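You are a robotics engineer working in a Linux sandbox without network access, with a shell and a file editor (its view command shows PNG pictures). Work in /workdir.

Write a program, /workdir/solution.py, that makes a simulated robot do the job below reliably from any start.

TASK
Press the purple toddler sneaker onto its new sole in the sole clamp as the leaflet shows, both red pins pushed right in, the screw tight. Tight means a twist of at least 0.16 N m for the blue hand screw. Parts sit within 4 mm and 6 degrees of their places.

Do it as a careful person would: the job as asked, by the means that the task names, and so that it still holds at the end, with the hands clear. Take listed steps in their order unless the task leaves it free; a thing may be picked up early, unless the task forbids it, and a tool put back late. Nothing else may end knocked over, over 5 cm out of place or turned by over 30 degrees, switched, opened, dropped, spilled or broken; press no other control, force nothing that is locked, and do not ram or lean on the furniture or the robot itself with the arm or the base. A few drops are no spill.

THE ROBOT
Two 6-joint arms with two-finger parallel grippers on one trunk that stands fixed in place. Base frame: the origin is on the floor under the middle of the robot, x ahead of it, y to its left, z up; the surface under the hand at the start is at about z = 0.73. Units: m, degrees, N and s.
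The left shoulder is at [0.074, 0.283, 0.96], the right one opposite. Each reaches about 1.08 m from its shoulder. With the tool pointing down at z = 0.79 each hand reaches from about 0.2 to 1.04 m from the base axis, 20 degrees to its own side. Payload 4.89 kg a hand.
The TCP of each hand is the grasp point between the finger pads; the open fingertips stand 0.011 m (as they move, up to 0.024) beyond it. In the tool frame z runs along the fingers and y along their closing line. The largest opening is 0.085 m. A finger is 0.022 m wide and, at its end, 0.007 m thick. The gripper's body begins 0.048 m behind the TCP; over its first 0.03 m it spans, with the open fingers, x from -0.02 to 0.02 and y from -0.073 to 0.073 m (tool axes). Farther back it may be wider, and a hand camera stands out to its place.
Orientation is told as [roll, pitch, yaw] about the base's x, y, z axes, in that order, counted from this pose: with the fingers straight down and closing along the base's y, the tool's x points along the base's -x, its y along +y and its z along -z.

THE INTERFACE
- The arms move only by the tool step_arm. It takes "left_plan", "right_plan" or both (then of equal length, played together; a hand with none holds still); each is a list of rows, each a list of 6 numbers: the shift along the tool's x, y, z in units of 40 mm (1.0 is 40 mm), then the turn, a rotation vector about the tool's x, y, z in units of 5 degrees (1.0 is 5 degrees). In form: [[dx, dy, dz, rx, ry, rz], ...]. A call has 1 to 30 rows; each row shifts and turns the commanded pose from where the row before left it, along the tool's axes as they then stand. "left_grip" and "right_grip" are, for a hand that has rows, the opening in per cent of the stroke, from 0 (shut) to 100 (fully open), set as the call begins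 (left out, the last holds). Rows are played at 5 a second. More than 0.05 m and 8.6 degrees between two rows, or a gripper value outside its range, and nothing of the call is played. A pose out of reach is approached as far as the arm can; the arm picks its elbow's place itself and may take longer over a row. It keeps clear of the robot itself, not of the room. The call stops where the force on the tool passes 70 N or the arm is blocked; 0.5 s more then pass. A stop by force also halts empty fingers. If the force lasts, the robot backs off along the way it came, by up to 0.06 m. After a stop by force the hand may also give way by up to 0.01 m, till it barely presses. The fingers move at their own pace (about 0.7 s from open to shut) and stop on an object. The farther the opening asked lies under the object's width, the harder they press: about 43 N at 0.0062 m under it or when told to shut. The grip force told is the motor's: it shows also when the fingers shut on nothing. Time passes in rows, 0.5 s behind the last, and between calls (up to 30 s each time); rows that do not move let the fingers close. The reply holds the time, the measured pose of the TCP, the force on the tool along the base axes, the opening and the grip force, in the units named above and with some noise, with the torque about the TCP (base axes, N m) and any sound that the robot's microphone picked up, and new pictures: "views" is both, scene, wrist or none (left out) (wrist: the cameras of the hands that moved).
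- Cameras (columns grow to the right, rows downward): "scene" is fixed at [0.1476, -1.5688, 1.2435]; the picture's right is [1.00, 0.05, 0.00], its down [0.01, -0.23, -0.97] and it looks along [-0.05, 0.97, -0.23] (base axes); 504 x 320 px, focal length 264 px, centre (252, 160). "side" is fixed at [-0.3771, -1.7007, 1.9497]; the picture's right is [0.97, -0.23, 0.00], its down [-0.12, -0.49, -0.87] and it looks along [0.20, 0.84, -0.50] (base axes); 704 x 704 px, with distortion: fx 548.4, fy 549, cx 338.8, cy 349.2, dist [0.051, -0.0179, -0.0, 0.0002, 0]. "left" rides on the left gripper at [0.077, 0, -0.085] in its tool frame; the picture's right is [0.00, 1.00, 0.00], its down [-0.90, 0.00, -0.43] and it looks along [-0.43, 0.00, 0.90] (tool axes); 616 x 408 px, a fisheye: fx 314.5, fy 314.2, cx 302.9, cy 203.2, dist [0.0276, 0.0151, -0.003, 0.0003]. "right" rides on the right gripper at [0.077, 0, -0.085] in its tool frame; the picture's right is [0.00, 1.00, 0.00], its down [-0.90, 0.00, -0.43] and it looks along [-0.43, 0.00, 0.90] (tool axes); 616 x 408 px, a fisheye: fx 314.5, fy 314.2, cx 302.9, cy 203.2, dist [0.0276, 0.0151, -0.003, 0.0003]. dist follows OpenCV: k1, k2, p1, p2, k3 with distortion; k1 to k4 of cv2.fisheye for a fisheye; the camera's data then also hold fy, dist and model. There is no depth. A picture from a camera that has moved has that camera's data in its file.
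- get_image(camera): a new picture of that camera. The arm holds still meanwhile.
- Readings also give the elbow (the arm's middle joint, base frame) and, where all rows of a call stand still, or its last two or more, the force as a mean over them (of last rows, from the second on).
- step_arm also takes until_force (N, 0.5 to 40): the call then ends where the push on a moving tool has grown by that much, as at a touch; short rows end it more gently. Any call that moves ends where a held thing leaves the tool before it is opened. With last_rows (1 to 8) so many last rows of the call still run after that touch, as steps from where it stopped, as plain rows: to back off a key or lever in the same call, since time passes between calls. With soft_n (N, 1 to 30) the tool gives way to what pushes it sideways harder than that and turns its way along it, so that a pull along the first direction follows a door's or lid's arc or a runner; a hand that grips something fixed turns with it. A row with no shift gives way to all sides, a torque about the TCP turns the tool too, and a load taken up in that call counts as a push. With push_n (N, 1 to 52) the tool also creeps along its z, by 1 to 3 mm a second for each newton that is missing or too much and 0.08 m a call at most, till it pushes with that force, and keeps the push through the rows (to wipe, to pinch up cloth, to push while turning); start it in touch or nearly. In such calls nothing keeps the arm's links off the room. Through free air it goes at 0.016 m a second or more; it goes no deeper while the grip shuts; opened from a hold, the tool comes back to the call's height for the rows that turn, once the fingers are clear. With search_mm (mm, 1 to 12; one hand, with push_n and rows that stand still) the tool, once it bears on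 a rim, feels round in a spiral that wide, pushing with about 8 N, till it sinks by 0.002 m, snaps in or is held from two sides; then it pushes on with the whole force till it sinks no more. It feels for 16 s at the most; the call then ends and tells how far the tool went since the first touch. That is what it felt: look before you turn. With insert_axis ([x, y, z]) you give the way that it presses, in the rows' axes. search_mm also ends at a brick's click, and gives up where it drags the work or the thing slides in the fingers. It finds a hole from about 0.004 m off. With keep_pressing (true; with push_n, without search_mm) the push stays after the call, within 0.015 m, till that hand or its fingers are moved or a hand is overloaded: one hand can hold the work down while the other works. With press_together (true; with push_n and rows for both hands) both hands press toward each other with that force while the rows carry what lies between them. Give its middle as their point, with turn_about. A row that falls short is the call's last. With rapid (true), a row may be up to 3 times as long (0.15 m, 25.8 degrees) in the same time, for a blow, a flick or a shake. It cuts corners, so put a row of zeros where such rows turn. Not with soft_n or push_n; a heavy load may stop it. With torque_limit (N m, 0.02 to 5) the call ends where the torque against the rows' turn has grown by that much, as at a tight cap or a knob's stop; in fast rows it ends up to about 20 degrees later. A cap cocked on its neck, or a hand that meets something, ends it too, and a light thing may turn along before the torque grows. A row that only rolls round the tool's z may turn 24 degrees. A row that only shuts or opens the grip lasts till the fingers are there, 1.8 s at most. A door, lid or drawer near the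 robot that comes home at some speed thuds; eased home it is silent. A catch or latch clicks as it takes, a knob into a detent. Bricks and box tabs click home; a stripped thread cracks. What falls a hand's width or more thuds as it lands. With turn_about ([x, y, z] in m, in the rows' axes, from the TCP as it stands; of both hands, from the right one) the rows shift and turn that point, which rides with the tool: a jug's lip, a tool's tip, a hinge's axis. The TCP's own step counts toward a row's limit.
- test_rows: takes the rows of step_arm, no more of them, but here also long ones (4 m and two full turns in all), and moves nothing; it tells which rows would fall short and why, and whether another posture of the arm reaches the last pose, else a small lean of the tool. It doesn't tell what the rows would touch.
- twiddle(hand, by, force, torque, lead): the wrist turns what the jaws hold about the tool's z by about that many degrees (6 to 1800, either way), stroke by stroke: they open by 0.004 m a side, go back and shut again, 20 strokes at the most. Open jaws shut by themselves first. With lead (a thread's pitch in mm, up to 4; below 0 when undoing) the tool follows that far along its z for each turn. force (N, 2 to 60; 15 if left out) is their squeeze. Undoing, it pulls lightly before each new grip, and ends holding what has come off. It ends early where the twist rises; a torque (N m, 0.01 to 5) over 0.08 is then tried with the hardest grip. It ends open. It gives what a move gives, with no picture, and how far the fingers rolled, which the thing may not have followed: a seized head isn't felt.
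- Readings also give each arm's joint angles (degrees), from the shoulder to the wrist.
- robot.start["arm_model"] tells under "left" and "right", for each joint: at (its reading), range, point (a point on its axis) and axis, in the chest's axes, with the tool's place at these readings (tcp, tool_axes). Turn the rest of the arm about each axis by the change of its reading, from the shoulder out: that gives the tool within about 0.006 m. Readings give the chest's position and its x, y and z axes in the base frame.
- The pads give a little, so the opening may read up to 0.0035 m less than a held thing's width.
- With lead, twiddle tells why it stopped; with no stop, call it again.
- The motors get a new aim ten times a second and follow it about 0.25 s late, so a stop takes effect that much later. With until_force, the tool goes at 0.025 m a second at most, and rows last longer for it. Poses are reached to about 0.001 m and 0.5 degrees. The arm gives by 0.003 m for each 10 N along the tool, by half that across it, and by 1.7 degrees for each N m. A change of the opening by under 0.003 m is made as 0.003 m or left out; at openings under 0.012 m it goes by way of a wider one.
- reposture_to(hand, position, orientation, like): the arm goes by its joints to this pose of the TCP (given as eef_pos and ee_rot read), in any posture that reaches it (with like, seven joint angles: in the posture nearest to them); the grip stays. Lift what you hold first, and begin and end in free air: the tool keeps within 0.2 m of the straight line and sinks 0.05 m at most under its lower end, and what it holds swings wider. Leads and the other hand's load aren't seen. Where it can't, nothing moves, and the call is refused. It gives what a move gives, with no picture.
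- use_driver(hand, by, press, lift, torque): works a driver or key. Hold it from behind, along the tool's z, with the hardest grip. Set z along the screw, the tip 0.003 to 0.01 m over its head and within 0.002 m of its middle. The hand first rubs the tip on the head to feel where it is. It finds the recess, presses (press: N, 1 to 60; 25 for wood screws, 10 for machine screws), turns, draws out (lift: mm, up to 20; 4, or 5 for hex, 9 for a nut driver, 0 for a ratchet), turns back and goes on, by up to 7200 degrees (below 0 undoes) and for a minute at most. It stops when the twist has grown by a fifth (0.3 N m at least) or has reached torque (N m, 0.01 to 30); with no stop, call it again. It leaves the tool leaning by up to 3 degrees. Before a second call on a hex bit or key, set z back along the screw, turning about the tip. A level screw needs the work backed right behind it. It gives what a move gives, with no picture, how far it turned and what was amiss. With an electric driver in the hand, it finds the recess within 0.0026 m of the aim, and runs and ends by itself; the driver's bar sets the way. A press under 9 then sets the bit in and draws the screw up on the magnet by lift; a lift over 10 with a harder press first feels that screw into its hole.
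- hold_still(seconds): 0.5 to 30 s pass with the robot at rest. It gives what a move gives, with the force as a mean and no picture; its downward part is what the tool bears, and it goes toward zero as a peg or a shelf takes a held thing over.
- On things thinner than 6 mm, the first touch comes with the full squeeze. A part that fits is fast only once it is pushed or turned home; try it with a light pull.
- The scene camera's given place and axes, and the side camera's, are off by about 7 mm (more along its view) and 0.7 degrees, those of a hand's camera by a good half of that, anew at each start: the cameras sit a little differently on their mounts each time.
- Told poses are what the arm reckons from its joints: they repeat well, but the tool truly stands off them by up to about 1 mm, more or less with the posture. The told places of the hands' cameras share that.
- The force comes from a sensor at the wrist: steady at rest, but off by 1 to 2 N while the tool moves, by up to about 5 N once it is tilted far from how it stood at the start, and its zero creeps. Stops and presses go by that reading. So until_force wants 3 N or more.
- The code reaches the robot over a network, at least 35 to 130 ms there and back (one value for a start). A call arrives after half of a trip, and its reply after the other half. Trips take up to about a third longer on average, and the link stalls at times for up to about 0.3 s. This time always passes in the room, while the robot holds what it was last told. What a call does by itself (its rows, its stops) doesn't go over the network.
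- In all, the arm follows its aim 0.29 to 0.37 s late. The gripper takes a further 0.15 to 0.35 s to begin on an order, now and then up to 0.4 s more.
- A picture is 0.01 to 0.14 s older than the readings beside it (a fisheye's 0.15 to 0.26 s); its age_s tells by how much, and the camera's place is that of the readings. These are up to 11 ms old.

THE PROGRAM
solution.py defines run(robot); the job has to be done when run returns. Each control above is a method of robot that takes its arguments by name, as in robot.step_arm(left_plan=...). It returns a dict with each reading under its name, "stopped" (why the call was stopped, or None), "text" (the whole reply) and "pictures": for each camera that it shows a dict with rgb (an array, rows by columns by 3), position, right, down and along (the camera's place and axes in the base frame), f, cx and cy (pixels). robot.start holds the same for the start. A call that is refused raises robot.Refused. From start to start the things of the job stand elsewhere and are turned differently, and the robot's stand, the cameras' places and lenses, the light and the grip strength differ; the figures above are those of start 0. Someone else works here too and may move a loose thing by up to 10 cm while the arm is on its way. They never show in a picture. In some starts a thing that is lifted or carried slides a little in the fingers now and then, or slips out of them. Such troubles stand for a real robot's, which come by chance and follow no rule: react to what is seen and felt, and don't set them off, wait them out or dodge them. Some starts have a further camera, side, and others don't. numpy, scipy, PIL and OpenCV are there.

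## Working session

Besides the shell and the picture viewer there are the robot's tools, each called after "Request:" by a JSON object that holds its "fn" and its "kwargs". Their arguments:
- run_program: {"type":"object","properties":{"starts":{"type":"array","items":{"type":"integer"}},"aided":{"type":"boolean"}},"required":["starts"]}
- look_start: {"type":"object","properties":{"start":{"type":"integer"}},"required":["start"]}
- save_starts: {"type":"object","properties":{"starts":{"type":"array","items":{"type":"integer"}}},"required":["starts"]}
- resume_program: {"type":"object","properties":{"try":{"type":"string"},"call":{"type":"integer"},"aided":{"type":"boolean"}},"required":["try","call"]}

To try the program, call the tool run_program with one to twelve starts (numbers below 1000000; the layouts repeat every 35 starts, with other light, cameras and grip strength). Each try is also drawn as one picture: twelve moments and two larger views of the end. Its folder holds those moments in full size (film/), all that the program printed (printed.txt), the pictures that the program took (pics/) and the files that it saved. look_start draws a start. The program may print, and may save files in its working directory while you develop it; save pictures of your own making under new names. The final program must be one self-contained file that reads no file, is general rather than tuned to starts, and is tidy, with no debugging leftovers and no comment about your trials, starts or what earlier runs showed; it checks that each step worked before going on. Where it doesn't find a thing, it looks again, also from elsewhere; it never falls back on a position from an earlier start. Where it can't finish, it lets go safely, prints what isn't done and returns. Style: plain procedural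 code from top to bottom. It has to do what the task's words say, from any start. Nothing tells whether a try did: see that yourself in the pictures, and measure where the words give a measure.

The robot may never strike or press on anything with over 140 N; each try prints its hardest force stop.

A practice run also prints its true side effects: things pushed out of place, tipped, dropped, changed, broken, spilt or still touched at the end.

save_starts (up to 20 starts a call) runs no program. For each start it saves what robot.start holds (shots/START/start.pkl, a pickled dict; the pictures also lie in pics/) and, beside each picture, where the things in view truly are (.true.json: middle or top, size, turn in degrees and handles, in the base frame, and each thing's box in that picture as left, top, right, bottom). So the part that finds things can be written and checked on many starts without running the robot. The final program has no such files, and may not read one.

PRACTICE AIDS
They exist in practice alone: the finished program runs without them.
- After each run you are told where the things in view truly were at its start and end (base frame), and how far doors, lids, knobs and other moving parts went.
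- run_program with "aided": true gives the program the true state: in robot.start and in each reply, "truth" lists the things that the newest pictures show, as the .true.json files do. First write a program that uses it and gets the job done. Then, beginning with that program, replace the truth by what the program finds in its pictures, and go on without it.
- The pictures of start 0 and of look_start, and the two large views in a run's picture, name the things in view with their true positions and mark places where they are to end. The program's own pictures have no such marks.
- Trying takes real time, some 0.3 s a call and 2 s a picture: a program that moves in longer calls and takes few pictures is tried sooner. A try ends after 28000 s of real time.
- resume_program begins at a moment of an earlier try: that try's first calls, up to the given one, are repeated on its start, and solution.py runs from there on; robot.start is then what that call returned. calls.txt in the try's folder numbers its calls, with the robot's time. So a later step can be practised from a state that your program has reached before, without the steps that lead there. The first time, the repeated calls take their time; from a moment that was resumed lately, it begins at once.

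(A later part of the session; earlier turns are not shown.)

```bash
cd /workdir && cat build.sh && wc -l src/*.py dev/*.py && cat src/00_head.py src/05_shapes.py
```

```text
cat /workdir/src/*.py /workdir/dev/tools.py /workdir/dev/${1:-m}.py > /workdir/solution.py
   89 src/00_head.py
  132 src/05_shapes.py
  110 src/10_arm.py
   90 src/20_camera.py
  168 src/30_fit.py
  161 src/40_search.py
  185 src/50_plan.py
  294 src/60_moves.py
  179 src/70_job.py
   43 dev/ba0.py
   66 dev/base0.py
   85 dev/env.py
   10 dev/kin0.py
    9 dev/m.py
   22 dev/m2.py
   13 dev/plan_all.py
   44 dev/refine.py
   11 dev/see.py
   33 dev/tools.py
   61 dev/util.py
 1805 total
"""Presses the sneaker onto its sole: pad, sole, sneaker, block, beam, two pins, hand screw.

Lengths are in millimetres and angles in degrees; a pose is a 4 x 4 matrix in the base frame.
"""
import itertools

import cv2
import numpy as np
from scipy.interpolate import CubicSpline
from scipy.optimize import least_squares
from scipy.spatial import cKDTree
from scipy.spatial.transform import Rotation

HANDS = ("left", "right")
SIDE = {"left": 1.0, "right": -1.0}
OPEN = 85.0
GAPS = (12.0, 6.0)  # how much wider than a thing the fingers open: as a rule, and where room is short

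state = {}  # the robot, its newest readings, the calibration and the bench's height
world = {}  # the pose of each thing as it was last seen
load = {}  # the thing that is held: its name, the hand, its pose in the tool's frame and how it is gripped


class Setback(Exception):
    """A step did not work; it may be tried again after a new look."""


# ---------------------------------------------------------------- poses

def shift(x=0.0, y=0.0, z=0.0):
    pose = np.eye(4)
    pose[:3, 3] = x, y, z
    return pose


def turn(x=0.0, y=0.0, z=0.0):
    pose = np.eye(4)
    pose[:3, :3] = cv2.Rodrigues(np.radians([float(x), float(y), float(z)]))[0]
    return pose


def inverse(pose):
    out = np.eye(4)
    out[:3, :3] = pose[:3, :3].T
    out[:3, 3] = -pose[:3, 3] @ pose[:3, :3]
    return out


def apply(pose, points):
    return np.asarray(points, float) @ pose[:3, :3].T + pose[:3, 3]


def rotvec(pose):
    return Rotation.from_matrix(pose[:3, :3]).as_rotvec(degrees=True)


def length(vectors):
    return np.linalg.norm(vectors, axis=-1)


def unit(vectors):
    return vectors / (length(vectors)[..., None] + 1e-12)


def best_of(options):
    return max(options, key=lambda option: option[0])


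def nudged(pose, move, spin=(0, 0, 0)):
    """The pose shifted along the base's axes and turned about them at its own origin."""
    out = turn(*spin) @ pose
    out[:3, 3] = pose[:3, 3] + move
    return out


def apart(a, b):
    """Distance and angle between two poses."""
    return length(a[:3, 3] - b[:3, 3]), length(rotvec(inverse(a) @ b))


def between(a, b, share):
    return nudged(a, share * (b[:3, 3] - a[:3, 3]), share * rotvec(b @ inverse(a)))


def pointing_down(x, y, z, yaw=0.0, lean=0.0):
    """A tool pose whose fingers point down, then lean away from the robot."""
    return shift(x, y, z) @ turn(y=-lean) @ turn(z=yaw) @ turn(y=180)


# ---------------------------------------------------------------- the shapes of things

def loft(rings, colour="grey", hollow=False):
    """A closed body through rings of points: its triangles, and points along its edges and on its skin.

    A hollow body is a mark on another one: it has edges but hides nothing.
    """
    rings = np.array(rings, float)
    grid = np.concatenate([0 * rings[:1] + rings[0].mean(0), rings, 0 * rings[:1] + rings[-1].mean(0)])
    a, b, c, d = grid[:-1], np.roll(grid, -1, 1)[:-1], np.roll(grid, -1, 1)[1:], grid[1:]
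    area = np.cross(c - a, d - b) / 2
    normal = unit(area) * np.sign((area * a).sum())
    start, end, one, other = (np.concatenate([around, along]).reshape(-1, 3) for around, along in (
        (a[1:], a[1:-1]), (b[1:], d[1:-1]), (normal[:-1], np.roll(normal, 1, 1)[1:-1]), (normal[1:], normal[1:-1])))
    gone = np.r_[0, np.cumsum(length(end - start))]
    share, edge = np.modf(np.interp(np.arange(0.7, gone[-1] - 0.1, 1.5), gone, np.arange(len(gone))))
    edge = edge.astype(int)
    covered = np.cumsum(length(area))
    face = np.searchsorted(covered, np.arange(0, 0 if hollow else covered[-1], max(12, covered[-1] / 6000)))
    s, t = np.random.default_rng(0).random((2, len(face), 1))
    a, b, c, d, normal = (part.reshape(-1, 3) for part in (a, b, c, d, normal))
    triangles = np.concatenate([np.stack([a, b, c], 1), np.stack([a, c, d], 1)])
    solid = (length(np.cross(triangles[:, 1] - triangles[:, 0], triangles[:, 2] - triangles[:, 0])) > 0.01) & (not hollow)
    return {"triangles": triangles[solid], "edge": start[edge] + share[:, None] * (end - start)[edge],
            "along": unit(end - start)[edge], "sides": np.stack([one, other], 1)[edge],
            "skin": (1 - t) * (a[face] + s * (b - a)[face]) + t * (d[face] + s * (c - d)[face]),
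            "normal": normal[face], "colour": np.array([colour] * len(face), str)}


def prism(outline, low, high, colour="grey", pose=np.eye(4), hollow=False):
    return loft([apply(pose, [(x, y, z) for x, y in outline]) for z in (low, high)], colour, hollow)


def box(x, y, z, colour="grey"):
    return prism([(x[0], y[0]), (x[1], y[0]), (x[1], y[1]), (x[0], y[1])], *z, colour)


def circle(radius, x=0.0, y=0.0, count=16):
    angles = np.linspace(0, 2 * np.pi, count, endpoint=False)
    return np.c_[x + radius * np.cos(angles), y + radius * np.sin(angles)]


def turned(profile, colour="grey", pose=np.eye(4)):
    return loft([apply(pose, [(x, y, z) for x, y in circle(radius, count=12)]) for z, radius in profile], colour)


def mark(outline, z, pose=np.eye(4)):
    return prism(outline, z, z + 0.02, pose=pose, hollow=True)


def joined(*bodies):
    shape = {key: np.concatenate([body[key] for body in bodies]) for key in bodies[0]}
    points = np.concatenate([shape["edge"], shape["skin"]])
    shape["cloud"] = points[np.unique(np.round(points / 4), axis=0, return_index=True)[1]]
    return shape


def loop(corners, count):
    """Points of the smooth closed curve through these corners, and the way it runs at each."""
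    corners = np.array(corners + corners[:1])
    curve = CubicSpline(np.r_[0, np.cumsum(length(np.diff(corners, axis=0)))], corners, bc_type="periodic")
    steps = np.linspace(0, curve.x[-1], count, endpoint=False)
    return curve(steps), unit(curve(steps, 1))


def footprint(inset=0.0):
    """The outline that pad and sole share, toe along x."""
    points, along = loop(FOOTPRINT, 72)
    return points + inset * along[:, ::-1] * [1, -1]


def sneaker_body():
    rings = []
    for x, middle, half, arch, top in SNEAKER:
        side = [(half * np.cos(angle), arch * np.sin(angle)) for angle in np.linspace(0, np.arcsin(min(top / arch, 0.99)), 7)]
        rings.append([(x, middle + y, z) for y, z in side] + [(x, middle - y, z) for y, z in side[::-1]])
    body = loft(rings, "purple")
    body["colour"][(body["skin"][:, 0] < -5) & (body["normal"][:, 2] > 0.5)] = "grey"
    return body


def sneaker_collar():
    points, along = loop(COLLAR, 30)
    out = unit(np.cross(along, (0, 0, 1)))
    rings = points[:, None] + circle(2.2, count=8) @ np.stack([out, np.cross(out, along)], 1)
    return loft([*rings, rings[0]])


def clamp_post(end):
    x = (109.7 * end, 131.1 * end)
    cheek = [(12.6, 124.5), (18, 124.5), (18, 146.2), (19.5, 151.6), (15.8, 153.2), (12.6, 145.4)]
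    return [box(x, (-18, 18), (16, 124.5)), box((131.7 * end, 136.1 * end), (-17.7, 17.7), (16, 139.7)),
            *(prism([(y * side, z) for y, z in cheek], *x, pose=turn(z=90) @ turn(x=90)) for side in (-1, 1)),
            *(mark(circle(3.5), 18, shift(120.6 * end, 0, 135.5) @ turn(x=90 * side)) for side in (-1, 1))]


FOOTPRINT = [(-89.2, 0), (-86, 12), (-78, 21), (-66, 25.5), (-50, 25.2), (-30, 23.5), (-12, 22.6), (0, 25), (18, 30.5),
             (40, 33.7), (60, 30.5), (78.6, 20.4), (88.4, 4), (82, -11), (69, -22), (54.4, -29.2), (36, -32.2), (14, -31),
             (-5.6, -28.2), (-25.6, -27), (-48, -25.8), (-65, -25), (-78.3, -21), (-86.2, -11.8)]
SNEAKER = [(-87.5, 0, 4, 30, 30), (-84, -0.3, 14.5, 57, 50.7), (-78, -0.3, 21, 73, 51.3), (-70, 0, 24.5, 83, 48.5),
           (-60, 0, 25, 92, 43.5), (-45, -1, 25, 94, 40.5), (-30, -2.3, 25, 91, 42.8), (-15, -3.5, 24.7, 76, 49.7),
           (0, -2.6, 26.2, 66, 56.5), (15, -1.5, 30, 52, 50), (30, -0.4, 32, 47, 45.5), (45, 0.2, 32, 37, 35.5),
           (60, 1, 29, 33, 32), (72, 2, 22.7, 30, 30), (80, 2.8, 16.5, 25, 25), (85, 3.8, 9.5, 20, 20),
           (88, 3.6, 2, 12, 12)]
COLLAR = [(-82.9, 1.2, 53.8), (-78.2, 10.8, 52.9), (-62.8, 18.4, 45.8), (-44.2, 19.7, 41.4), (-28, 17.3, 45.3),
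          (-10, 11, 52.8), (-0.5, -1.7, 52.8), (-9.2, -16.5, 52), (-28.4, -21.7, 45.7), (-45, -21, 41),
          (-62.8, -18.8, 46.2), (-78.2, -10.8, 53.7)]
SCREW = [(-65.3, 4.5), (-44.5, 4.5), (-44.5, 5.4), (-24.3, 5.4), (-24.3, 11), (-19.3, 11), (-19.3, 7.2), (-7, 7.2)]
PEGS = [(-63, 30), (-63, -29), (37, 38), (37, -37), (-93, 0), (93, 4)]
STADIUM = [(x + 12.6 * np.sign(x), y) for x, y in circle(13.4, count=48)[1::2]]
SHAPES = {
    "clamp": joined(box((-141.7, 141.7), (-51.7, 51.7), (1, 15.4)), *clamp_post(1), *clamp_post(-1),
                    mark(footprint(1.1), 16.7), mark(footprint(-1.5), 16.7),
                    *(turned([(16, 2.5), (39, 2.5), (44, 1.2)], pose=shift(*peg)) for peg in PEGS)),
    "stand": joined(box((-29.7, 29.7), (-19.7, 19.7), (0, 43.5), "wood"), mark(circle(7.25), 43.5)),
    "leaflet": joined(prism([(-96, 0), (-94, 0), (40, 265), (38, 265)], -210, 210, pose=turn(z=90) @ turn(x=90)),
                      box((-210, 210), (-94, 96), (0, 2))),
    "brush": joined(box((-42, 42), (-13, 13), (11, 21), "wood"), box((-38, 38), (-11, 11), (0, 11))),
    "pad": joined(prism(footprint(0.1), 0.7, 9.9, "tan")),
    "sole": joined(prism(footprint(), 0.3, 9.8, "yellow"), mark(footprint(3.2), 9.8)),
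    "sneaker": joined(sneaker_body(), sneaker_collar()),
    "block": joined(prism(STADIUM, 1.2, 68.8, "wood")),
    "beam": joined(box((-131, 131), (-12, 12), (0.4, 21.9)),
                   prism(circle(12.4, count=6), 22, 31, "yellow", shift(-41) @ turn(z=30)), mark(circle(6, -41), 31),
                   *(mark(circle(3.6), 12, shift(120.3 * end, 0, 11) @ turn(x=90 * side))
                     for end in (-1, 1) for side in (-1, 1))),
    "pin": joined(box((-17.7, -0.3), (-13.5, 13.5), (-8.2, 8.2), "red"),
                  turned([(0, 2.9), (42.3, 2.9), (46.8, 1.8)], pose=turn(y=90))),
    "screw": joined(box((-6.7, 6.7), (-27.2, 27.2), (-6.8, 6.8), "blue"), turned(SCREW)),
}
```

```bash
cd /workdir && cat src/10_arm.py src/20_camera.py src/30_fit.py
```

```text
# ---------------------------------------------------------------- the arms

def measure_arm(start, hand):
    """Base point and link lengths of an arm, from the robot's own model."""
    model = start["arm_model"][hand]
    point, axis = 1000 * np.array(model["point"]), np.array(model["axis"])
    return {"base": point[0] + 1000 * np.array(start["chest position"]),
            "upper": length(np.cross(point[3] - point[1], axis[1])),
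            "fore": length(np.cross(point[4] - point[3], axis[1])),
            "offset": (point[5] - point[0]) @ axis[1],
            "wrist": abs((point[6] - point[5]) @ axis[5]),
            "tool": abs((1000 * np.array(model["tcp"]) - point[5]) @ axis[6])}


def joints_for(hand, pose, bend=12.0):
    """Joint angles for a tool pose, elbow up and bent by at least that much, or None."""
    arm, sign = state["arm"][hand], -SIDE[hand]
    wrist = pose[:3, 3] - arm["tool"] * pose[:3, 2] - arm["base"]
    radius = np.hypot(wrist[0], wrist[1])
    if radius < 330:
        return None
    pan = np.arctan2(wrist[1], wrist[0]) - np.arcsin(arm["offset"] / radius)
    ahead, left = np.array([np.cos(pan), np.sin(pan), 0]), np.array([-np.sin(pan), np.cos(pan), 0])
    link = unit(np.array([0, 0, pose[:3, 2] @ ahead]) - pose[2, 2] * ahead)
    end = wrist - arm["wrist"] * link
    cosine = ((end @ ahead) ** 2 + end[2] ** 2 - arm["upper"] ** 2 - arm["fore"] ** 2) / (2 * arm["upper"] * arm["fore"])
    if abs(cosine) > 1:
        return None
    elbow = np.arccos(cosine)
    lift = np.arctan2(end @ ahead, end[2]) - np.arctan2(arm["fore"] * np.sin(elbow), arm["upper"] + arm["fore"] * cosine)
    joints = np.degrees([sign * pan, lift, elbow, lift + elbow + np.arctan2(link[2], link @ ahead),
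                         np.arccos(np.clip(sign * pose[:3, 2] @ left, -1, 1)),
                         sign * np.arctan2(link @ pose[:3, 1], -link @ pose[:3, 0])])
    inside = (joints > [-60, -40, bend, 10, 28, -174]) & (joints < [70, 105, 150, 255, 152, 174])
    return joints if inside.all() else None


def links_at(hand, joints):
    """The tool's pose, and the elbow and the three wrist joints as points."""
    arm, sign = state["arm"][hand], -SIDE[hand]
    elbow = shift(*arm["base"]) @ turn(z=sign * joints[0]) @ turn(y=joints[1]) @ shift(z=arm["upper"])
    first = elbow @ turn(y=joints[2]) @ shift(z=arm["fore"])
    second = first @ shift(y=arm["offset"]) @ turn(y=-joints[3])
    third = second @ shift(x=arm["wrist"]) @ turn(x=sign * (90 - joints[4]))
    tool = third @ turn(y=180) @ turn(z=sign * joints[5]) @ shift(z=arm["tool"])
    return tool, np.array([pose[:3, 3] for pose in (elbow, first, second, third)])


def other_hand(hand):
    return HANDS[1 - HANDS.index(hand)]


def joints_now(hand):
    return np.delete(state["reply"][hand + "_joint angles"], 2)


def tool_now(hand):
    pose = shift(*1000 * np.array(state["reply"][hand + "_eef_pos"]))
    pose[:3, :3] = Rotation.from_euler("xyz", state["reply"][hand + "_ee_rot"], degrees=True).as_matrix()
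    return pose @ turn(y=180)


def opening(hand):
    return 1000 * state["reply"][hand + "_gripper_width"]


def force(hand):
    reply = state["reply"]
    return np.array(reply.get(hand + "_mean force", reply[hand + "_ft_force"]))


def play(hand, poses, width=None, rest=0, **options):
    """Takes the tool through these poses, one row each, and then rests for some rows."""
    rows, last = [], state["aim"][hand]
    for pose in poses:
        step = inverse(last) @ pose
        rows.append(np.r_[step[:3, 3] / 40, rotvec(step) / 5].tolist())
        last = pose
    rows += [[0.0] * 6] * rest
    if width is not None:
        options[hand + "_grip"] = float(np.clip(100 * width / OPEN, 0, 100))
    for first in range(0, len(rows), 30):
        state["reply"] = state["robot"].step_arm(**{hand + "_plan": rows[first:first + 30]}, **options)
        if state["reply"]["stopped"]:
            break
    state["aim"][hand] = tool_now(hand) if state["reply"]["stopped"] else last
    if load.get("hand") == hand:
        world[load["name"]] = tool_now(hand) @ load["pose"]
    return state["reply"]["stopped"]


def straight(a, b, pace):
    """Poses on the straight way from a to b, at most that many millimetres apart."""
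    distance, angle = apart(a, b)
    count = int(max(distance / pace, angle / min(pace, 7.0))) + 1
    return [between(a, b, (i + 1) / count) for i in range(count)]


def swing(hand, stops, pace):
    """Poses on the way through these joint angles, with a soft start and end."""
    dense = [links_at(hand, a + (b - a) * share)[0]
             for a, b in zip(stops, stops[1:]) for share in np.linspace(0, 1, int(abs(b - a).max() * 4) + 2)]
    steps = np.array([apart(a, b) for a, b in zip(dense, dense[1:])])
    gone = np.r_[0, np.cumsum(np.maximum(steps[:, 0] / pace, steps[:, 1] / 7.5))]
    count = int(gone[-1]) + 3
    speed = np.minimum(1, np.minimum(np.arange(1, count + 1), np.arange(count, 0, -1)) / 3)
    marks = np.searchsorted(gone, gone[-1] * np.cumsum(speed) / speed.sum() - 1e-9)
    return [dense[i] for i in marks]


# ---------------------------------------------------------------- the hand cameras

def make_view(hand, picture):
    """A picture with where its camera and the hands stood."""
    told = shift(*1000 * np.array(picture["position"]))
    told[:3, :3] = Rotation.from_matrix(np.array([picture[k] for k in ("right", "down", "along")]).T).as_matrix()
    return {"hand": hand, "told": told, "tools": {one: (tool_now(one), opening(one)) for one in HANDS}, "rgb": picture["rgb"],
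            "smooth": cv2.GaussianBlur(picture["rgb"].astype(np.float32), (0, 0), 0.7),
            "focal": np.array([picture["f"], picture.get("fy", picture["f"])]),
            "centre": np.array([picture["cx"], picture["cy"]]), "dist": np.array(picture["dist"])[:4]}


def camera(view):
    return view["told"] @ state["mount"][view["hand"]]


def lens_scale(view, angle):
    return np.polyval([*view["dist"][::-1], 1.0], angle * angle)


def project(view, points):
    """Pixels at which points of the base frame appear."""
    local = apply(inverse(camera(view)), points)
    radius = np.hypot(local[..., 0], local[..., 1]) + 1e-9
    angle = np.arctan2(radius, local[..., 2])
    return view["centre"] + view["focal"] * local[..., :2] * (angle * lens_scale(view, angle) / radius)[..., None]


def rays(view, pixels):
    """Directions, in the camera's axes, in which pixels look."""
    flat = (pixels - view["centre"]) / view["focal"]
    angle = radius = length(flat)
    for _ in range(8):
        angle = radius / lens_scale(view, angle)
    return np.concatenate([unit(flat) * np.sin(angle)[..., None], np.cos(angle)[..., None]], axis=-1)


def sample(image, pixels):
    """The image at a two-dimensional array of pixels."""
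    return cv2.remap(image, pixels.astype(np.float32), None, cv2.INTER_LINEAR, borderMode=cv2.BORDER_REPLICATE)


def match_features(views):
    """Pairs of rays that seem to meet: the indices of the two views and a direction in each."""
    finder, matcher = cv2.SIFT_create(nfeatures=1500, contrastThreshold=0.01), cv2.BFMatcher()
    found, pairs = [], []
    for view in views:
        free = cv2.erode(free_pixels(view), np.ones((15, 15), np.uint8))
        points, looks = finder.detectAndCompute(cv2.cvtColor(view["rgb"], cv2.COLOR_RGB2GRAY), free)
        found.append((rays(view, np.array([point.pt for point in points]).reshape(-1, 2) - 0.25), looks))
    for i, j in itertools.combinations(range(len(views)), 2):
        if min(len(found[i][0]), len(found[j][0])) > 1:
            pairs += [(i, j, found[i][0][best.queryIdx], found[j][0][best.trainIdx])
                      for best, other in matcher.knnMatch(found[i][1], found[j][1], k=2)
                      if best.distance < 0.75 * other.distance]
    return [np.array(column) for column in zip(*pairs)]


def cross_rays(cameras, pairs):
    """By how many pixels each pair of rays misses, and where they come nearest."""
    first, second = cameras[pairs[0]], cameras[pairs[1]]
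    a, b = np.einsum("nij,nj->ni", first[:, :3, :3], pairs[2]), np.einsum("nij,nj->ni", second[:, :3, :3], pairs[3])
    base, normal = second[:, :3, 3] - first[:, :3, 3], np.cross(a, b)
    miss = 300 * (normal * base).sum(1) / (np.hypot(length(np.cross(base, a)), length(np.cross(base, b))) + 1e-9)
    depth = (np.cross(base, b) * normal).sum(1) / ((normal * normal).sum(1) + 1e-12)
    return miss, first[:, :3, 3] + a * depth[:, None]


def mounted(errors, views):
    for hand, error in zip(HANDS, errors.reshape(2, 6)):
        state["mount"][hand] = shift(*error[:3]) @ turn(*error[3:] / 5)
    return np.array([camera(view) for view in views])


def calibrate(views):
    """Finds how the cameras sit on their mounts, and the height of the bench, from what several views share."""
    pairs, errors = match_features(views), np.zeros(12)
    for limit in (20, 6, 1.5):
        miss, points = cross_rays(mounted(errors, views), pairs)
        good = (abs(miss) < limit) & (abs(points[:, 2] - state["bench"] - 100) < 170)
        if good.sum() < 100:
            raise Setback("the cameras could not be calibrated")
        kept = [column[good] for column in pairs]
        errors = least_squares(lambda e: np.r_[cross_rays(mounted(e, views), kept)[0], e / 20], errors,
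                               loss="cauchy", f_scale=limit / 4).x
    heights = cross_rays(mounted(errors, views), kept)[1][:, 2]
    for band in (12, 5, 2.5, 1.5, 1.5):
        state["bench"] = float(np.median(heights[abs(heights - state["bench"]) < band]))


# ---------------------------------------------------------------- fitting shapes to pictures

def kind_of(name):
    return name.split()[-1]


def shape_of(name):
    return SHAPES[kind_of(name)]


def middle(name, pose):
    return pose @ shift(*shape_of(name)["cloud"].mean(0))


def some_points(name, pose):
    cloud = shape_of(name)["cloud"]
    return apply(pose, cloud[::len(cloud) // 40])


def creases(shape):
    return (shape["sides"][:, 0] * shape["sides"][:, 1]).sum(1) < 0.6


def finger_reach(width):
    """How far the fingertips stand beyond the TCP."""
    return np.sqrt(57.0 ** 2 - (width / 2 - 5) ** 2) - 32.6


def hand_boxes(width):
    """Boxes, as low and high corners in the tool's frame, that hold the hand at this opening."""
    tip, half = finger_reach(width), width / 2
    finger = np.array([[(-11, half, tip - 38), (11, half + 7.5, tip)],
                       [(-11, half, tip - 45), (11, half + 14, tip - 6)],
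                       [(-19, half, -70), (19, half + 32, tip - 38)]])
    body = np.array([[(-20, -66, -100), (20, 66, -48)], [(-32, -42, -100), (32, 42, -62)],
                     [(-57, -20, -130), (0, 20, -82)], [(64, -15, -118), (101, 15, -79)], [(0, -10, -130), (80, 10, -100)]])
    return np.concatenate([finger, np.sort(finger * [1, -1, 1], axis=1), body])


def behind_hands(view, points):
    """Which of these points a hand hides from the camera."""
    hidden = np.zeros(len(points), bool)
    for hand, (tool, width) in view["tools"].items():
        eye = apply(inverse(tool), camera(view)[:3, 3])
        boxes = hand_boxes(width)[:8 if hand == view["hand"] else None] + [[-1.5] * 3, [1.5] * 3]
        ends = (boxes - eye)[:, :, None] / (apply(inverse(tool), points) - eye + 1e-9)
        enter, leave = ends.min(1).max(-1), ends.max(1).min(-1)
        hidden |= ((enter < leave) & (enter < 1) & (leave > 0)).any(0)
    return hidden


def free_pixels(view):
    """One where the picture shows the room; zero on the hand and along the picture's rim."""
    if "free" not in view:
        rows, columns = view["rgb"].shape[:2]
        pixels = np.stack(np.meshgrid(np.arange(2, columns, 4), np.arange(2, rows, 4)), -1)
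        hidden = behind_hands(view, apply(camera(view), 500 * rays(view, pixels.reshape(-1, 2))))
        view["free"] = np.pad(cv2.resize(np.uint8(~hidden).reshape(pixels.shape[:2]), (columns - 2, rows - 2)), 1)
    return view["free"]


def in_sight(view, points, scene):
    """Which points lie in the picture, hidden neither by the hand nor by a thing of the scene."""
    pixels, eye = project(view, points), camera(view)[:3, 3]
    seen = ((pixels > 3) & (pixels < np.array(view["rgb"].shape[1::-1]) - 4)).all(1) & ~behind_hands(view, points)
    sights = (points - eye - 1.5 * unit(points - eye)).astype(np.float32)
    for name, pose in scene.items():
        corners = apply(pose, shape_of(name)["triangles"]) - eye
        middle = (corners.min((0, 1)) + corners.max((0, 1))) / 2
        near = np.flatnonzero(seen & (length(np.cross(unit(sights), middle)) < length(corners - middle).max()))
        if len(near):
            walls = np.cross(np.roll(corners, -1, 1), np.roll(corners, -2, 1))
            walls /= (walls[:, 0] * corners[:, 0]).sum(1)[:, None, None] + 1e-9
            a, b, c = walls.transpose(1, 0, 2).astype(np.float32) @ sights[near].T
            seen[near] = ~((a > 0) & (b > 0) & (c > 0) & (a + b + c > 1)).any(0)
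    return seen


def visible_edges(view, name, pose, most=300):
    """Points of the thing's outline and creases that the view shows, and the way each edge runs."""
    shape = shape_of(name)
    sight = unit(apply(inverse(pose), camera(view)[:3, 3]) - shape["edge"])
    facing = np.einsum("nij,nj->ni", shape["sides"], sight) > 0
    across = length(np.cross(sight, shape["along"]))
    chosen = np.flatnonzero(facing.any(1) & (creases(shape) | ~facing.all(1)) & (across > np.arange(len(across)) * 0.618 % 1))
    chosen = chosen[np.unique(np.linspace(0, len(chosen) - 1, min(most, len(chosen))).astype(int))]
    lifted = apply(pose, shape["edge"][chosen] + 0.3 * unit(shape["sides"][chosen].sum(1)))
    chosen = chosen[in_sight(view, lifted, {**world, name: pose})]
    return apply(pose, shape["edge"][chosen]), shape["along"][chosen] @ pose[:3, :3].T


def contrast(change, colour):
    """The size of a change of colour; a change of hue counts more than one of brightness, as a shadow makes."""
    brightness = (change * unit(colour)).sum(-1)
    return np.sqrt(np.maximum(12 * (change * change).sum(-1) - 11 * brightness * brightness, 0))


def edges_near(view, points, along, span):
    """Looks across each edge point for the four best edges: the way across, and their offsets and weights."""
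    pixels = project(view, points)
    tangent = unit(project(view, points + 0.1 * along) - pixels)
    normal, offsets = tangent[:, ::-1] * [1, -1], np.arange(-span - 2, span + 3)
    line = pixels[:, None] + offsets[:, None] * normal[:, None]
    before, on, after = (sample(view["smooth"], line + step * tangent[:, None]) for step in (-1.5, 0, 1.5))
    colour = (before + on + after) / 3
    across, lengthwise = contrast(np.gradient(colour, axis=1), colour), contrast((after - before) / 3, colour)
    strength = across / (length(cv2.blur(colour, (7, 1))) + 40)
    weight = np.maximum(0, strength - 0.01) / (strength + 0.03) * across ** 2 / (across ** 2 + 2 * lengthwise ** 2 + 1e-6)
    left, peak, right = across[:, 1:-3], across[:, 2:-2], across[:, 3:-1]
    weight = weight[:, 2:-2] * ((peak > left) & (peak >= right))
    place = offsets[2:-2] + np.clip((right - left) / (2 * abs(2 * peak - left - right) + 1e-6), -0.5, 0.5)
    best = np.argsort(-weight, axis=1)[:, :4]
    return normal, np.take_along_axis(place, best, 1), np.take_along_axis(weight, best, 1)


def edge_equations(name, pose, views, frame, spread):
    """How each edge point moves across its edge with each freedom of the pose, and the edges found near it."""
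    parts = []
    for view in views:
        points, along = visible_edges(view, name, pose, max(200, 700 // len(views)))
        if len(points) > 4:
            axes = frame[:3, :3].T[:, None]
            moves = np.concatenate([axes + 0 * points, np.radians(np.cross(axes, points - frame[:3, 3]))])
            flow = (project(view, points + 0.01 * moves) - project(view, points)) * 100 * spread[:, None, None]
            normal, place, weight = edges_near(view, points, along, int(np.clip(1.5 * length(flow).max(0).mean() + 3, 4, 45)))
            parts.append(((flow * normal).sum(-1).T, place, weight))
    return [np.concatenate(column) for column in zip(*parts)]


def rough_step(slope, place, weight):
    """Tries many changes of the pose, ever nearer to the best ones."""
    chance, offsets = np.random.default_rng(0), np.arange(-60, 60.1, 0.5)
    best, size = np.zeros((1, 6)), length(slope).mean()
    for scatter in (0.9, 0.35, 0.15, 0.06):
        blur = max(0.8, 0.3 * scatter * size)
        table = (weight[..., None] / (1 + ((place[..., None] - offsets) / blur) ** 2)).max(1)
        tries = np.concatenate([best, np.resize(best, (500, 6)) + scatter * chance.standard_normal((500, 6))])
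        columns = np.clip(2 * tries @ slope.T + 120.5, 0, len(offsets) - 1).astype(int)
        best = tries[np.argsort(-table[np.arange(len(table)), columns].sum(1))[:25]]
    return best[0]


def fit(name, pose, views, spread, frame=None):
    """Moves a thing till its edges lie on those of the pictures; gives its pose and how well they agree.

    spread tells how far it may be off along and about the frame's axes, by default the base's, in its middle.
    """
    if frame is None:
        frame = shift(*middle(name, pose)[:3, 3])
    spread, gone, agreement = np.array(spread, float), np.zeros(6), 0.0
    for share in (1.0, 0.3, 0.1):
        equations = edge_equations(name, pose, views, frame, share * spread)
        if not equations:
            return pose, 0.0
        slope, place, weight = equations
        step = rough_step(slope, place, weight) if share > 0.2 else np.zeros(6)
        for blur in np.linspace(2.0, 1.0, 10):
            pull = weight / (1 + ((place - (slope @ step)[:, None]) / (1.5 * blur)) ** 2) ** 2
            nearest = np.take_along_axis(place, pull.argmax(1)[:, None], 1)[:, 0]
            weighted = slope.T * pull.max(1)
            step = np.linalg.solve(weighted @ slope + 6 * share ** 2 * np.eye(6), weighted @ nearest - 6 * share * gone)
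        gone += share * step
        change = share * step * spread
        pose = frame @ shift(*change[:3]) @ turn(*change[3:]) @ inverse(frame) @ pose
        agreement = pull.max(1).sum() / (len(pull) + 10)
    return pose, agreement
```

```bash
cd /workdir && cat src/40_search.py src/50_plan.py
```

```text
# ---------------------------------------------------------------- finding things

# Limits of (pinkness, yellowness), both counted from the colour of the bench.
COLOURS = {"red": ((0.25, -0.38), (2, 0.2)), "purple": ((0.15, -2), (1, -0.33)), "blue": ((-0.4, -2), (0.12, -0.44)),
           "yellow": ((-1, 0.3), (0, 2)), "tan": ((0.04, -0.1), (0.14, 0.15)), "wood": ((-0.07, 0.045), (0.05, 0.4)),
           "grey": ((-0.12, -0.45), (0.12, -0.11))}
# The ways in which a thing can rest on the bench, the usual one first.
RESTS = {"pin": [shift(z=9), shift(z=14) @ turn(x=90), shift(z=18) @ turn(y=-90)],
         "screw": [shift(z=8.8) @ turn(y=-97), shift(z=66), shift(z=7) @ turn(y=180)],
         "block": [shift(), shift(0, 35, 13.5) @ turn(x=90)]}
CELL = 2.0
ON_BENCH = (4, 4, 0, 0, 0, 6)


def hues(view):
    red, green, blue = np.moveaxis(np.log(cv2.GaussianBlur(view["smooth"], (0, 0), 1.0) + 8), 2, 0)
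    return np.dstack([red - green - 0.55 * (green - blue), green - blue])


def bench_hue(views):
    """The commonest warm colour in these views."""
    found = np.concatenate([hues(view)[::4, ::4][view["smooth"][::4, ::4, 0] > 50] for view in views])
    return np.median(found[found[:, 1] > 0.12], axis=0)


def painted(view, colour):
    """Where the view shows this colour."""
    if colour not in view:
        view[colour] = cv2.inRange(hues(view) - state["hue"][view["hand"]], *COLOURS[colour])
    return view[colour]


def colour_share(name, pose, views):
    """How much of the thing would be in sight, and how much of that has its colours."""
    shape = shape_of(name)
    every = len(shape["skin"]) // 400 + 1
    points, colours = apply(pose, shape["skin"][::every]), shape["colour"][::every]
    normals, sums = shape["normal"][::every] @ pose[:3, :3].T, np.zeros(2)
    for view in views:
        facing = np.maximum(0, (unit(camera(view)[:3, 3] - points) * normals).sum(1))
        weight = facing * in_sight(view, points, {**world, name: pose}) / facing.sum()
        right = sum(sample(painted(view, colour), project(view, points)[None])[0] / 255 * (colours == colour)
                    for colour in set(colours))
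        sums += weight.sum(), weight @ right
    return sums[0], sums[1] / (sums[0] + 0.05)


def good_views(name, pose, views, count):
    """The views that show most of the thing, from nearby."""
    points = some_points(name, pose)
    others = {other: place for other, place in world.items() if other != name}
    worth = [in_sight(view, points, others).mean() ** 2 / length(camera(view)[:3, 3] - points.mean(0)) for view in views]
    return [views[i] for i in np.argsort(worth)[::-1][:count] if worth[i] > 0]


def bench_map(views, points, reading):
    """The mean of what the views read at a grid of points; near views count more."""
    votes, voters = 0.0, 0.3
    for view in views:
        pixels = project(view, points)
        weight = cv2.erode(sample(free_pixels(view), pixels), None) * (350 / length(points - camera(view)[:3, 3]))
        votes, voters = votes + weight[..., None] * reading(view, pixels), voters + weight[..., None]
    return np.float32(votes / voters)


def doubled(x, y):
    """A direction at twice its angle, so that opposite ones are the same."""
    return np.stack([x * x - y * y, 2 * x * y], -1)


def edge_directions(view, pixels):
    flat = sample(cv2.GaussianBlur(view["smooth"], (0, 0), 1.0), pixels)
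    hue = unit(flat)
    changes = [3.5 * change - 2.5 * hue * (change * hue).sum(-1, keepdims=True) for change in np.gradient(flat, axis=(0, 1))]
    across = doubled(*changes).sum(-2) / (length(flat)[..., None] + 40) ** 2
    return -across / (length(across)[..., None] + 0.0016)


def patch_filter(points, size):
    """A filter that answers to a patch shaped like these points from above."""
    inside = np.zeros((2 * size + 1, 2 * size + 1), np.uint8)
    inside[tuple(np.round(points[:, :2] / CELL + size).astype(int).T)] = 1
    inside = cv2.morphologyEx(inside, cv2.MORPH_CLOSE, np.ones((5, 5), np.uint8))
    around = cv2.dilate(inside, cv2.getStructuringElement(cv2.MORPH_ELLIPSE, (11, 11))) - inside
    return (inside / inside.sum() - around / around.sum())[..., None]


def outline_filter(points, along, size):
    """A filter that answers to edges through these points."""
    directions, out = doubled(along[:, 0], along[:, 1]), np.zeros((2 * size + 1, 2 * size + 1, 2))
    np.add.at(out, tuple(np.round(points[:, :2] / CELL + size).astype(int).T), directions - 0.7 * directions.mean(0))
    return 2.5 * out / len(points)


def likely_poses(name, rest, views, area, count):
    """The places in the area where colours and outline fit the thing best."""
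    shape = shape_of(name)
    grid = np.stack(np.meshgrid(*(np.arange(*span, CELL) for span in area[:2]), [state["bench"]], indexing="ij"), -1)[:, :, 0]
    skin, edge, along = apply(rest, shape["skin"]), apply(rest, shape["edge"]), shape["along"] @ rest[:3, :3].T
    level = creases(shape) & (abs(along[:, 2]) < 0.3)
    top = max(set(edge[level, 2].round()), key=lambda z: (abs(edge[level, 2] - z) < 1.5).sum() * (1.3 if z > 5 else 1))
    rim = level & (abs(edge[:, 2] - top) < 3)
    patches = {colour: skin[shape["colour"] == colour] for colour in set(shape["colour"])}
    maps = [np.mean([bench_map(views, grid + [0, 0, height], lambda view, pixels: sample(painted(view, colour), pixels)[..., None] / 255)
                     for height in set(np.minimum(np.percentile(points[:, 2], [30, 60]), top).round())], axis=0)
            for colour, points in patches.items()]
    maps = cv2.split(np.dstack(maps + [bench_map(views, grid + [0, 0, top], edge_directions)]))
    size, yaws, scores = int(length(skin[:, :2]).max() / CELL) + 8, np.arange(*area[2], 5), []
    for yaw in yaws:
        spin = turn(z=yaw)
        filters = [patch_filter(apply(spin, points), size) for points in patches.values()]
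        filters = cv2.split(np.dstack(filters + [outline_filter(apply(spin, edge[rim]), apply(spin, along[rim]), size)]))
        scores.append(sum(cv2.filter2D(one, -1, other, borderType=cv2.BORDER_REPLICATE) for one, other in zip(maps, filters)))
    poses, scores = [], np.array(scores)
    for _ in range(count):
        k, i, j = np.unravel_index(scores.argmax(), scores.shape)
        if scores[k, i, j] > 0.2:
            poses.append(shift(*grid[i, j]) @ turn(z=yaws[k]) @ rest)
        scores[np.arange(k - 8, k + 9) % len(yaws), max(i - 15, 0):i + 16, max(j - 15, 0):j + 16] = 0
    return poses


def judged(name, pose, views, spread):
    """Fits a thing on the bench; gives how convincing that is, and its pose."""
    views = good_views(name, pose, views, 5)
    pose, agreement = fit(name, pose, views, spread)
    return agreement * colour_share(name, pose, views)[1], pose


def around(point, radius):
    return (point[0] - radius, point[0] + radius), (point[1] - radius, point[1] + radius), (0, 360)


def is_twin(name, pose):
    """Whether the other thing of the same kind lies there."""
    return any(other != name and kind_of(other) == kind_of(name) and apart(middle(name, pose), middle(name, place))[0] < 16
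               for other, place in world.items())


def search(name, views, area):
    """Looks for a thing on the bench, within these spans of x, y and yaw; gives how convincing it is, and its pose."""
    best = 0.0, None
    for rest in RESTS.get(kind_of(name), [shift()]):
        for guess in likely_poses(name, rest, views, around(best[1][:, 3], 90) if best[0] > 0.27 else area, 5):
            score, pose = judged(name, guess, views, ON_BENCH)
            if score > best[0] and not is_twin(name, pose):
                best = score, pose
    return best


def search_thoroughly(name, views, area):
    """Like search, for a part that may also lean on something or lie in the clamp."""
    flat, pose = search(name, views, area)
    guesses = [guess for rest in RESTS.get(kind_of(name), [shift()]) for height in (8, 24, 40)
               for guess in likely_poses(name, shift(z=height) @ rest, views, area, 2)]
    options = [judged(name, guess, views, (6, 6, 8, 12, 12, 10)) for guess in guesses + goals_of(name)]
    options = sorted((option for option in options if not is_twin(name, option[1])), key=lambda option: -option[0])
    options = [judged(name, guess, views, (3, 3, 3, 6, 6, 5)) for _, guess in options[:4]]
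    return best_of([(flat, pose)] + [option for option in options if option[0] > flat + 0.05])


# ---------------------------------------------------------------- planning

# Where each thing may be gripped: a frame whose y is the closing line, the width there, how far the
# fingertips may pass the frame's origin, and what speaks against that grip.
FLAT_GRIPS = [(shift(x, y, 5) @ turn(z=-2), width, 4, cost)
              for x, y, width, cost in ((-24, -1.6, 52, 0), (-36, -1, 52, 1))]
GRIPS = {"pad": FLAT_GRIPS + [(shift(38, 0, 5), 66.5, 4, 3)],
         "sole": FLAT_GRIPS + [(shift(38, 0, 5), 66.5, 4, 3)],
         "sneaker": [(shift(-24, -1.7, 20) @ turn(z=-2), 56, 14, 0), (shift(-36, -1, 20) @ turn(z=-2), 56, 14, 1),
                     (shift(36, 0, 10), 64, 8, 3)],
         "block": [(shift(z=60), 27, 10, 0), (shift(z=55) @ turn(z=90), 52, 12, 3), (shift(z=42) @ turn(z=90), 52, 12, 3)],
         "beam": [(shift(x, 0, 11), 24, 9, abs(x) / 15) for x in (-3, 15, 35, -75)],
         "pin": [(shift(-15), 28, 8, 0), (shift(-9), 28, 8, 1), (shift(-15) @ turn(x=90), 18, 10, 2)],
         "screw": [(shift(), 56, 8, 0)] + [(shift(y=y) @ turn(x=90), 14, 8, 3) for y in (-24, 24)]}
SOFT = ("pad", "sole", "sneaker")
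SKEWS = [(0, 0), (5, 0), (-5, 0), (9, 0), (-9, 0), (0, 8), (0, -8), (0, 16), (0, -16)]
CORNERS = np.array(list(itertools.product((0, 1), repeat=3)))


def obstacles(*but, more=((0, 0, 0),)):
    return cKDTree(np.concatenate([more] + [apply(pose, shape_of(name)["cloud"])
                                            for name, pose in world.items() if name not in but]))


def arm_balls(hand, joints):
    """The tool's pose, and the middles and radii of balls that hold the arm from the elbow on."""
    tool, arm = links_at(hand, joints)
    middles = [np.linspace(a, b, 6) for a, b in zip(arm, [*arm[1:], apply(tool, (0, 0, -140))])]
    return tool, np.concatenate(middles), np.linspace(75, 45, 24)


def arm_cloud(hand, margin=0.0):
    """Points all round an arm and its hand as they stand."""
    tool, middles, radii = arm_balls(hand, joints_now(hand))
    ways, boxes = np.array(list(itertools.product((-1, 0, 1), repeat=3))), hand_boxes(opening(hand))
    on_arm = middles[:, None] + (radii[:, None, None] + margin) * unit(ways)
    on_hand = apply(tool, boxes.mean(1)[:, None] + (np.diff(boxes, axis=1) / 2 + margin) * ways)
    return np.concatenate([on_arm, on_hand]).reshape(-1, 3)


def room(hand, joints, width, things, carried=None):
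    """How far the arm, the hand and what it carries (points in the tool's frame) stay off the bench and the things."""
    if joints is None:
        return -1.0
    (tool, middles, radii), boxes = arm_balls(hand, joints), hand_boxes(width)
    near = apply(inverse(tool), things.data)
    near = near[(near[:, 2] < 50) & (abs(near[:, 1]) < 100) & (abs(near[:, 0] - 20) < 105)]
    gaps = length(np.maximum(0, np.maximum(boxes[:, :1] - near, near - boxes[:, 1:])))
    heights = apply(tool, np.delete(boxes, (0, 3), 0)[:, CORNERS, (0, 1, 2)])[..., 2] - state["bench"]
    arm_gaps = np.minimum(things.query(middles, distance_upper_bound=100)[0], middles[:, 2] - state["bench"]) - radii
    least = min(gaps.min(initial=25), heights.min(), arm_gaps.min())
    if carried is not None:
        points = apply(tool, carried)
        least = min(least, things.query(points, distance_upper_bound=25)[0].min(), points[:, 2].min() - state["bench"])
    return least


def route(hand, start, goal, width, things, carried):
    """Joint angles to swing through from start to goal without touching anything, or None."""
    def clear(a, b):
        share, sweep = 0.0, abs(b - a) @ [17, 17, 13, 8, 7, 3] + 1
        while share < 1:
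            gap = room(hand, a + share * (b - a), width, things, carried)
            if gap < min(15, *(0.7 * least + 0.1 * abs(a + share * (b - a) - end) @ [17, 17, 13, 8, 7, 3] for end, least in ends)):
                return False
            share += max(gap, 5) / sweep
        return True

    def detours(joints):
        pose = links_at(hand, joints)[0]
        options = [joints_for(hand, nudged(pose, (-back, 0, up))) for back in (0, 70, 150, 230) for up in (10, 50, 110, 190)]
        return [joints] + [option for option in options if option is not None and clear(joints, option)]

    ends = [(end, max(2, room(hand, end, width, things, carried))) for end in (start, goal)]
    if clear(start, goal):
        return [start, goal]
    ways = [[start, a, b, goal] for a, b in itertools.product(detours(start), detours(goal))]
    ways.sort(key=lambda way: length(np.diff([links_at(hand, joints)[0][:3, 3] for joints in way], axis=0)).sum())
    return next((way for way in ways if clear(way[1], way[2])), None)


def way_out(hand, pose, width, things, distance=55):
    """The room on the best straight way by which open fingers leave this pose, and the pose at its end."""
    best = -1.0, None
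    for angle in np.radians([0, 25, -25, 50, -50, 80, -80]):
        poses = [pose @ shift(gone * np.sin(angle), 0, -gone * np.cos(angle)) for gone in np.linspace(distance, 8, 5)]
        if joints_for(hand, poses[0]) is not None:
            gaps = [room(hand, joints_for(hand, step), width, things) for step in poses]
            least = min(min(gaps), gaps[0] / 2)
            if least > best[0] + 1:
                best = least, poses[0]
            if least > 4:
                break
    return best


def grips_on(name, pose):
    """The ways to take a thing from the bench, as tool poses in the thing's frame.

    The fingers may come a little askew ("take"); the thing then lines up as they shut ("grip").
    """
    for (frame, width, depth, cost), lean, flip in itertools.product(GRIPS[kind_of(name)], range(-180, 180, 10), (0, 180)):
        grip = frame @ turn(y=lean) @ turn(z=flip) @ turn(y=180)
        tool = pose @ grip
        for yaw, roll in SKEWS if tool[2, 2] < -0.45 and abs(tool[2, 1]) < 0.2 else []:
            take = nudged(tool, 0, roll * np.cross(tool[:3, 1], (0, 0, 1)) + (0, 0, yaw))
            across, closing, down = abs(take[2, :3])
            passing = min(depth, (take[2, 3] - state["bench"] - 1.5 - 11 * across - (width / 2 + 10) * closing) / down)
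            if passing - width / 2 * closing > -3:
                back = shift(z=passing - finger_reach(width))
                yield {"take": inverse(pose) @ take @ back, "grip": grip @ back, "width": width,
                       "cost": cost + (depth - passing) / 3 + abs(yaw) / 4 + abs(roll) / 3}


def stretch(hand, pose):
    """What speaks against a tool pose for the arm: a lean, and joints near their ends."""
    joints = joints_for(hand, pose, bend=16)
    if joints is None or abs(joints[5]) > 172:
        return np.inf
    return 2 * (1 + pose[2, 2]) + max(0, 32 - joints[2]) / 8 + max(0, abs(joints[5]) - 160) / 10


def crowding(hand, pose, width, things):
    """What speaks against a tool pose for lack of room."""
    gap = room(hand, joints_for(hand, pose), width, things)
    return max(0, 12 / (gap - 1) - 1.8) if gap > 2.5 else np.inf


def takes_of(name, pose):
    """The ways in which either hand has the reach and the room to take a thing at this pose."""
    others, takes = obstacles(name), []
    for hand, plan in itertools.product(HANDS, grips_on(name, pose)):
        cost = plan["cost"] + stretch(hand, pose @ plan["take"]) + max(0, -SIDE[hand] * pose[1, 3]) / 150
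        if cost < np.inf:
            cost += 3 * sum(max(apart(plan["grip"], failed)) < 8 for failed in state["failed grips"])
            for gap in GAPS:
                crowded = crowding(hand, pose @ plan["take"], plan["width"] + gap, others) + GAPS[0] - gap
                if crowded < np.inf:
                    takes.append({**plan, "cost": cost + crowded, "hand": hand, "gap": gap})
                    break
    return takes


def best_transfer(name, pose, takes, goals, way):
    """The best of these takes, with the goal to which it brings the thing in along the way, or None."""
    others, everything, best = obstacles(name), obstacles(name, more=apply(pose, shape_of(name)["cloud"])), None
    pairs = [(take["cost"] + stretch(take["hand"], goal @ take["grip"]), take, goal) for take in takes for goal in goals]
    for cost, take, goal in sorted(pairs, key=lambda pair: pair[0]):
        hand, start, end, limit = take["hand"], pose @ take["take"], goal @ take["grip"], best["cost"] if best else np.inf
        narrow, wide = take["width"] + take["gap"], take["width"] + GAPS[0]
        if cost >= limit:
            break
        cost += stretch(hand, nudged(end, way)) / 2
        cost += max(crowding(hand, nudged(end, share * way), wide, others) for share in (0, 0.6, 1.3))
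        if (cost < limit and room(hand, joints_for(hand, start), narrow, everything) > 1.2
                and way_out(hand, start, narrow, everything)[0] > 1.2 and way_out(hand, end, wide, others)[0] > 1.5):
            best = {**take, "cost": cost, "goal": goal}
    return best


def free_spots(name):
    """Poses on the bench in front of the clamp where the thing would lie clear of the others, the roomiest first."""
    others, rest, spots = obstacles(name), RESTS.get(kind_of(name), [shift()])[0], []
    for x, y, yaw in itertools.product(range(-300, 301, 50), range(-210, -60, 35), range(0, 360, 45)):
        pose = world["clamp"] @ shift(x, y) @ turn(z=yaw) @ rest
        points = apply(pose, shape_of(name)["cloud"][::4])
        gap = min(40, others.query(points, distance_upper_bound=40)[0].min())
        if gap > 10 and apply(inverse(world["clamp"]), points)[:, 1].min() > -262:
            spots.append((apart(pose, world[name])[0] / 10 + abs(x) / 20 - gap, pose))
    return [pose for _, pose in sorted(spots, key=lambda spot: spot[0])]


def best_detour(name, takes, goals, way):
    """The best transfer to a free spot from which the thing can be taken again and brought to a goal, or None."""
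    plans = []
    for spot in free_spots(name)[:90] if takes else []:
        first = best_transfer(name, world[name], takes, [spot], np.array([0, 0, 30.0]))
        second = first and best_transfer(name, spot, takes_of(name, spot), goals, way)
        if second:
            plans.append({**first, "cost": first["cost"] + second["cost"]})
        if len(plans) == 6:
            break
    return min(plans, key=lambda plan: plan["cost"], default=None)
```

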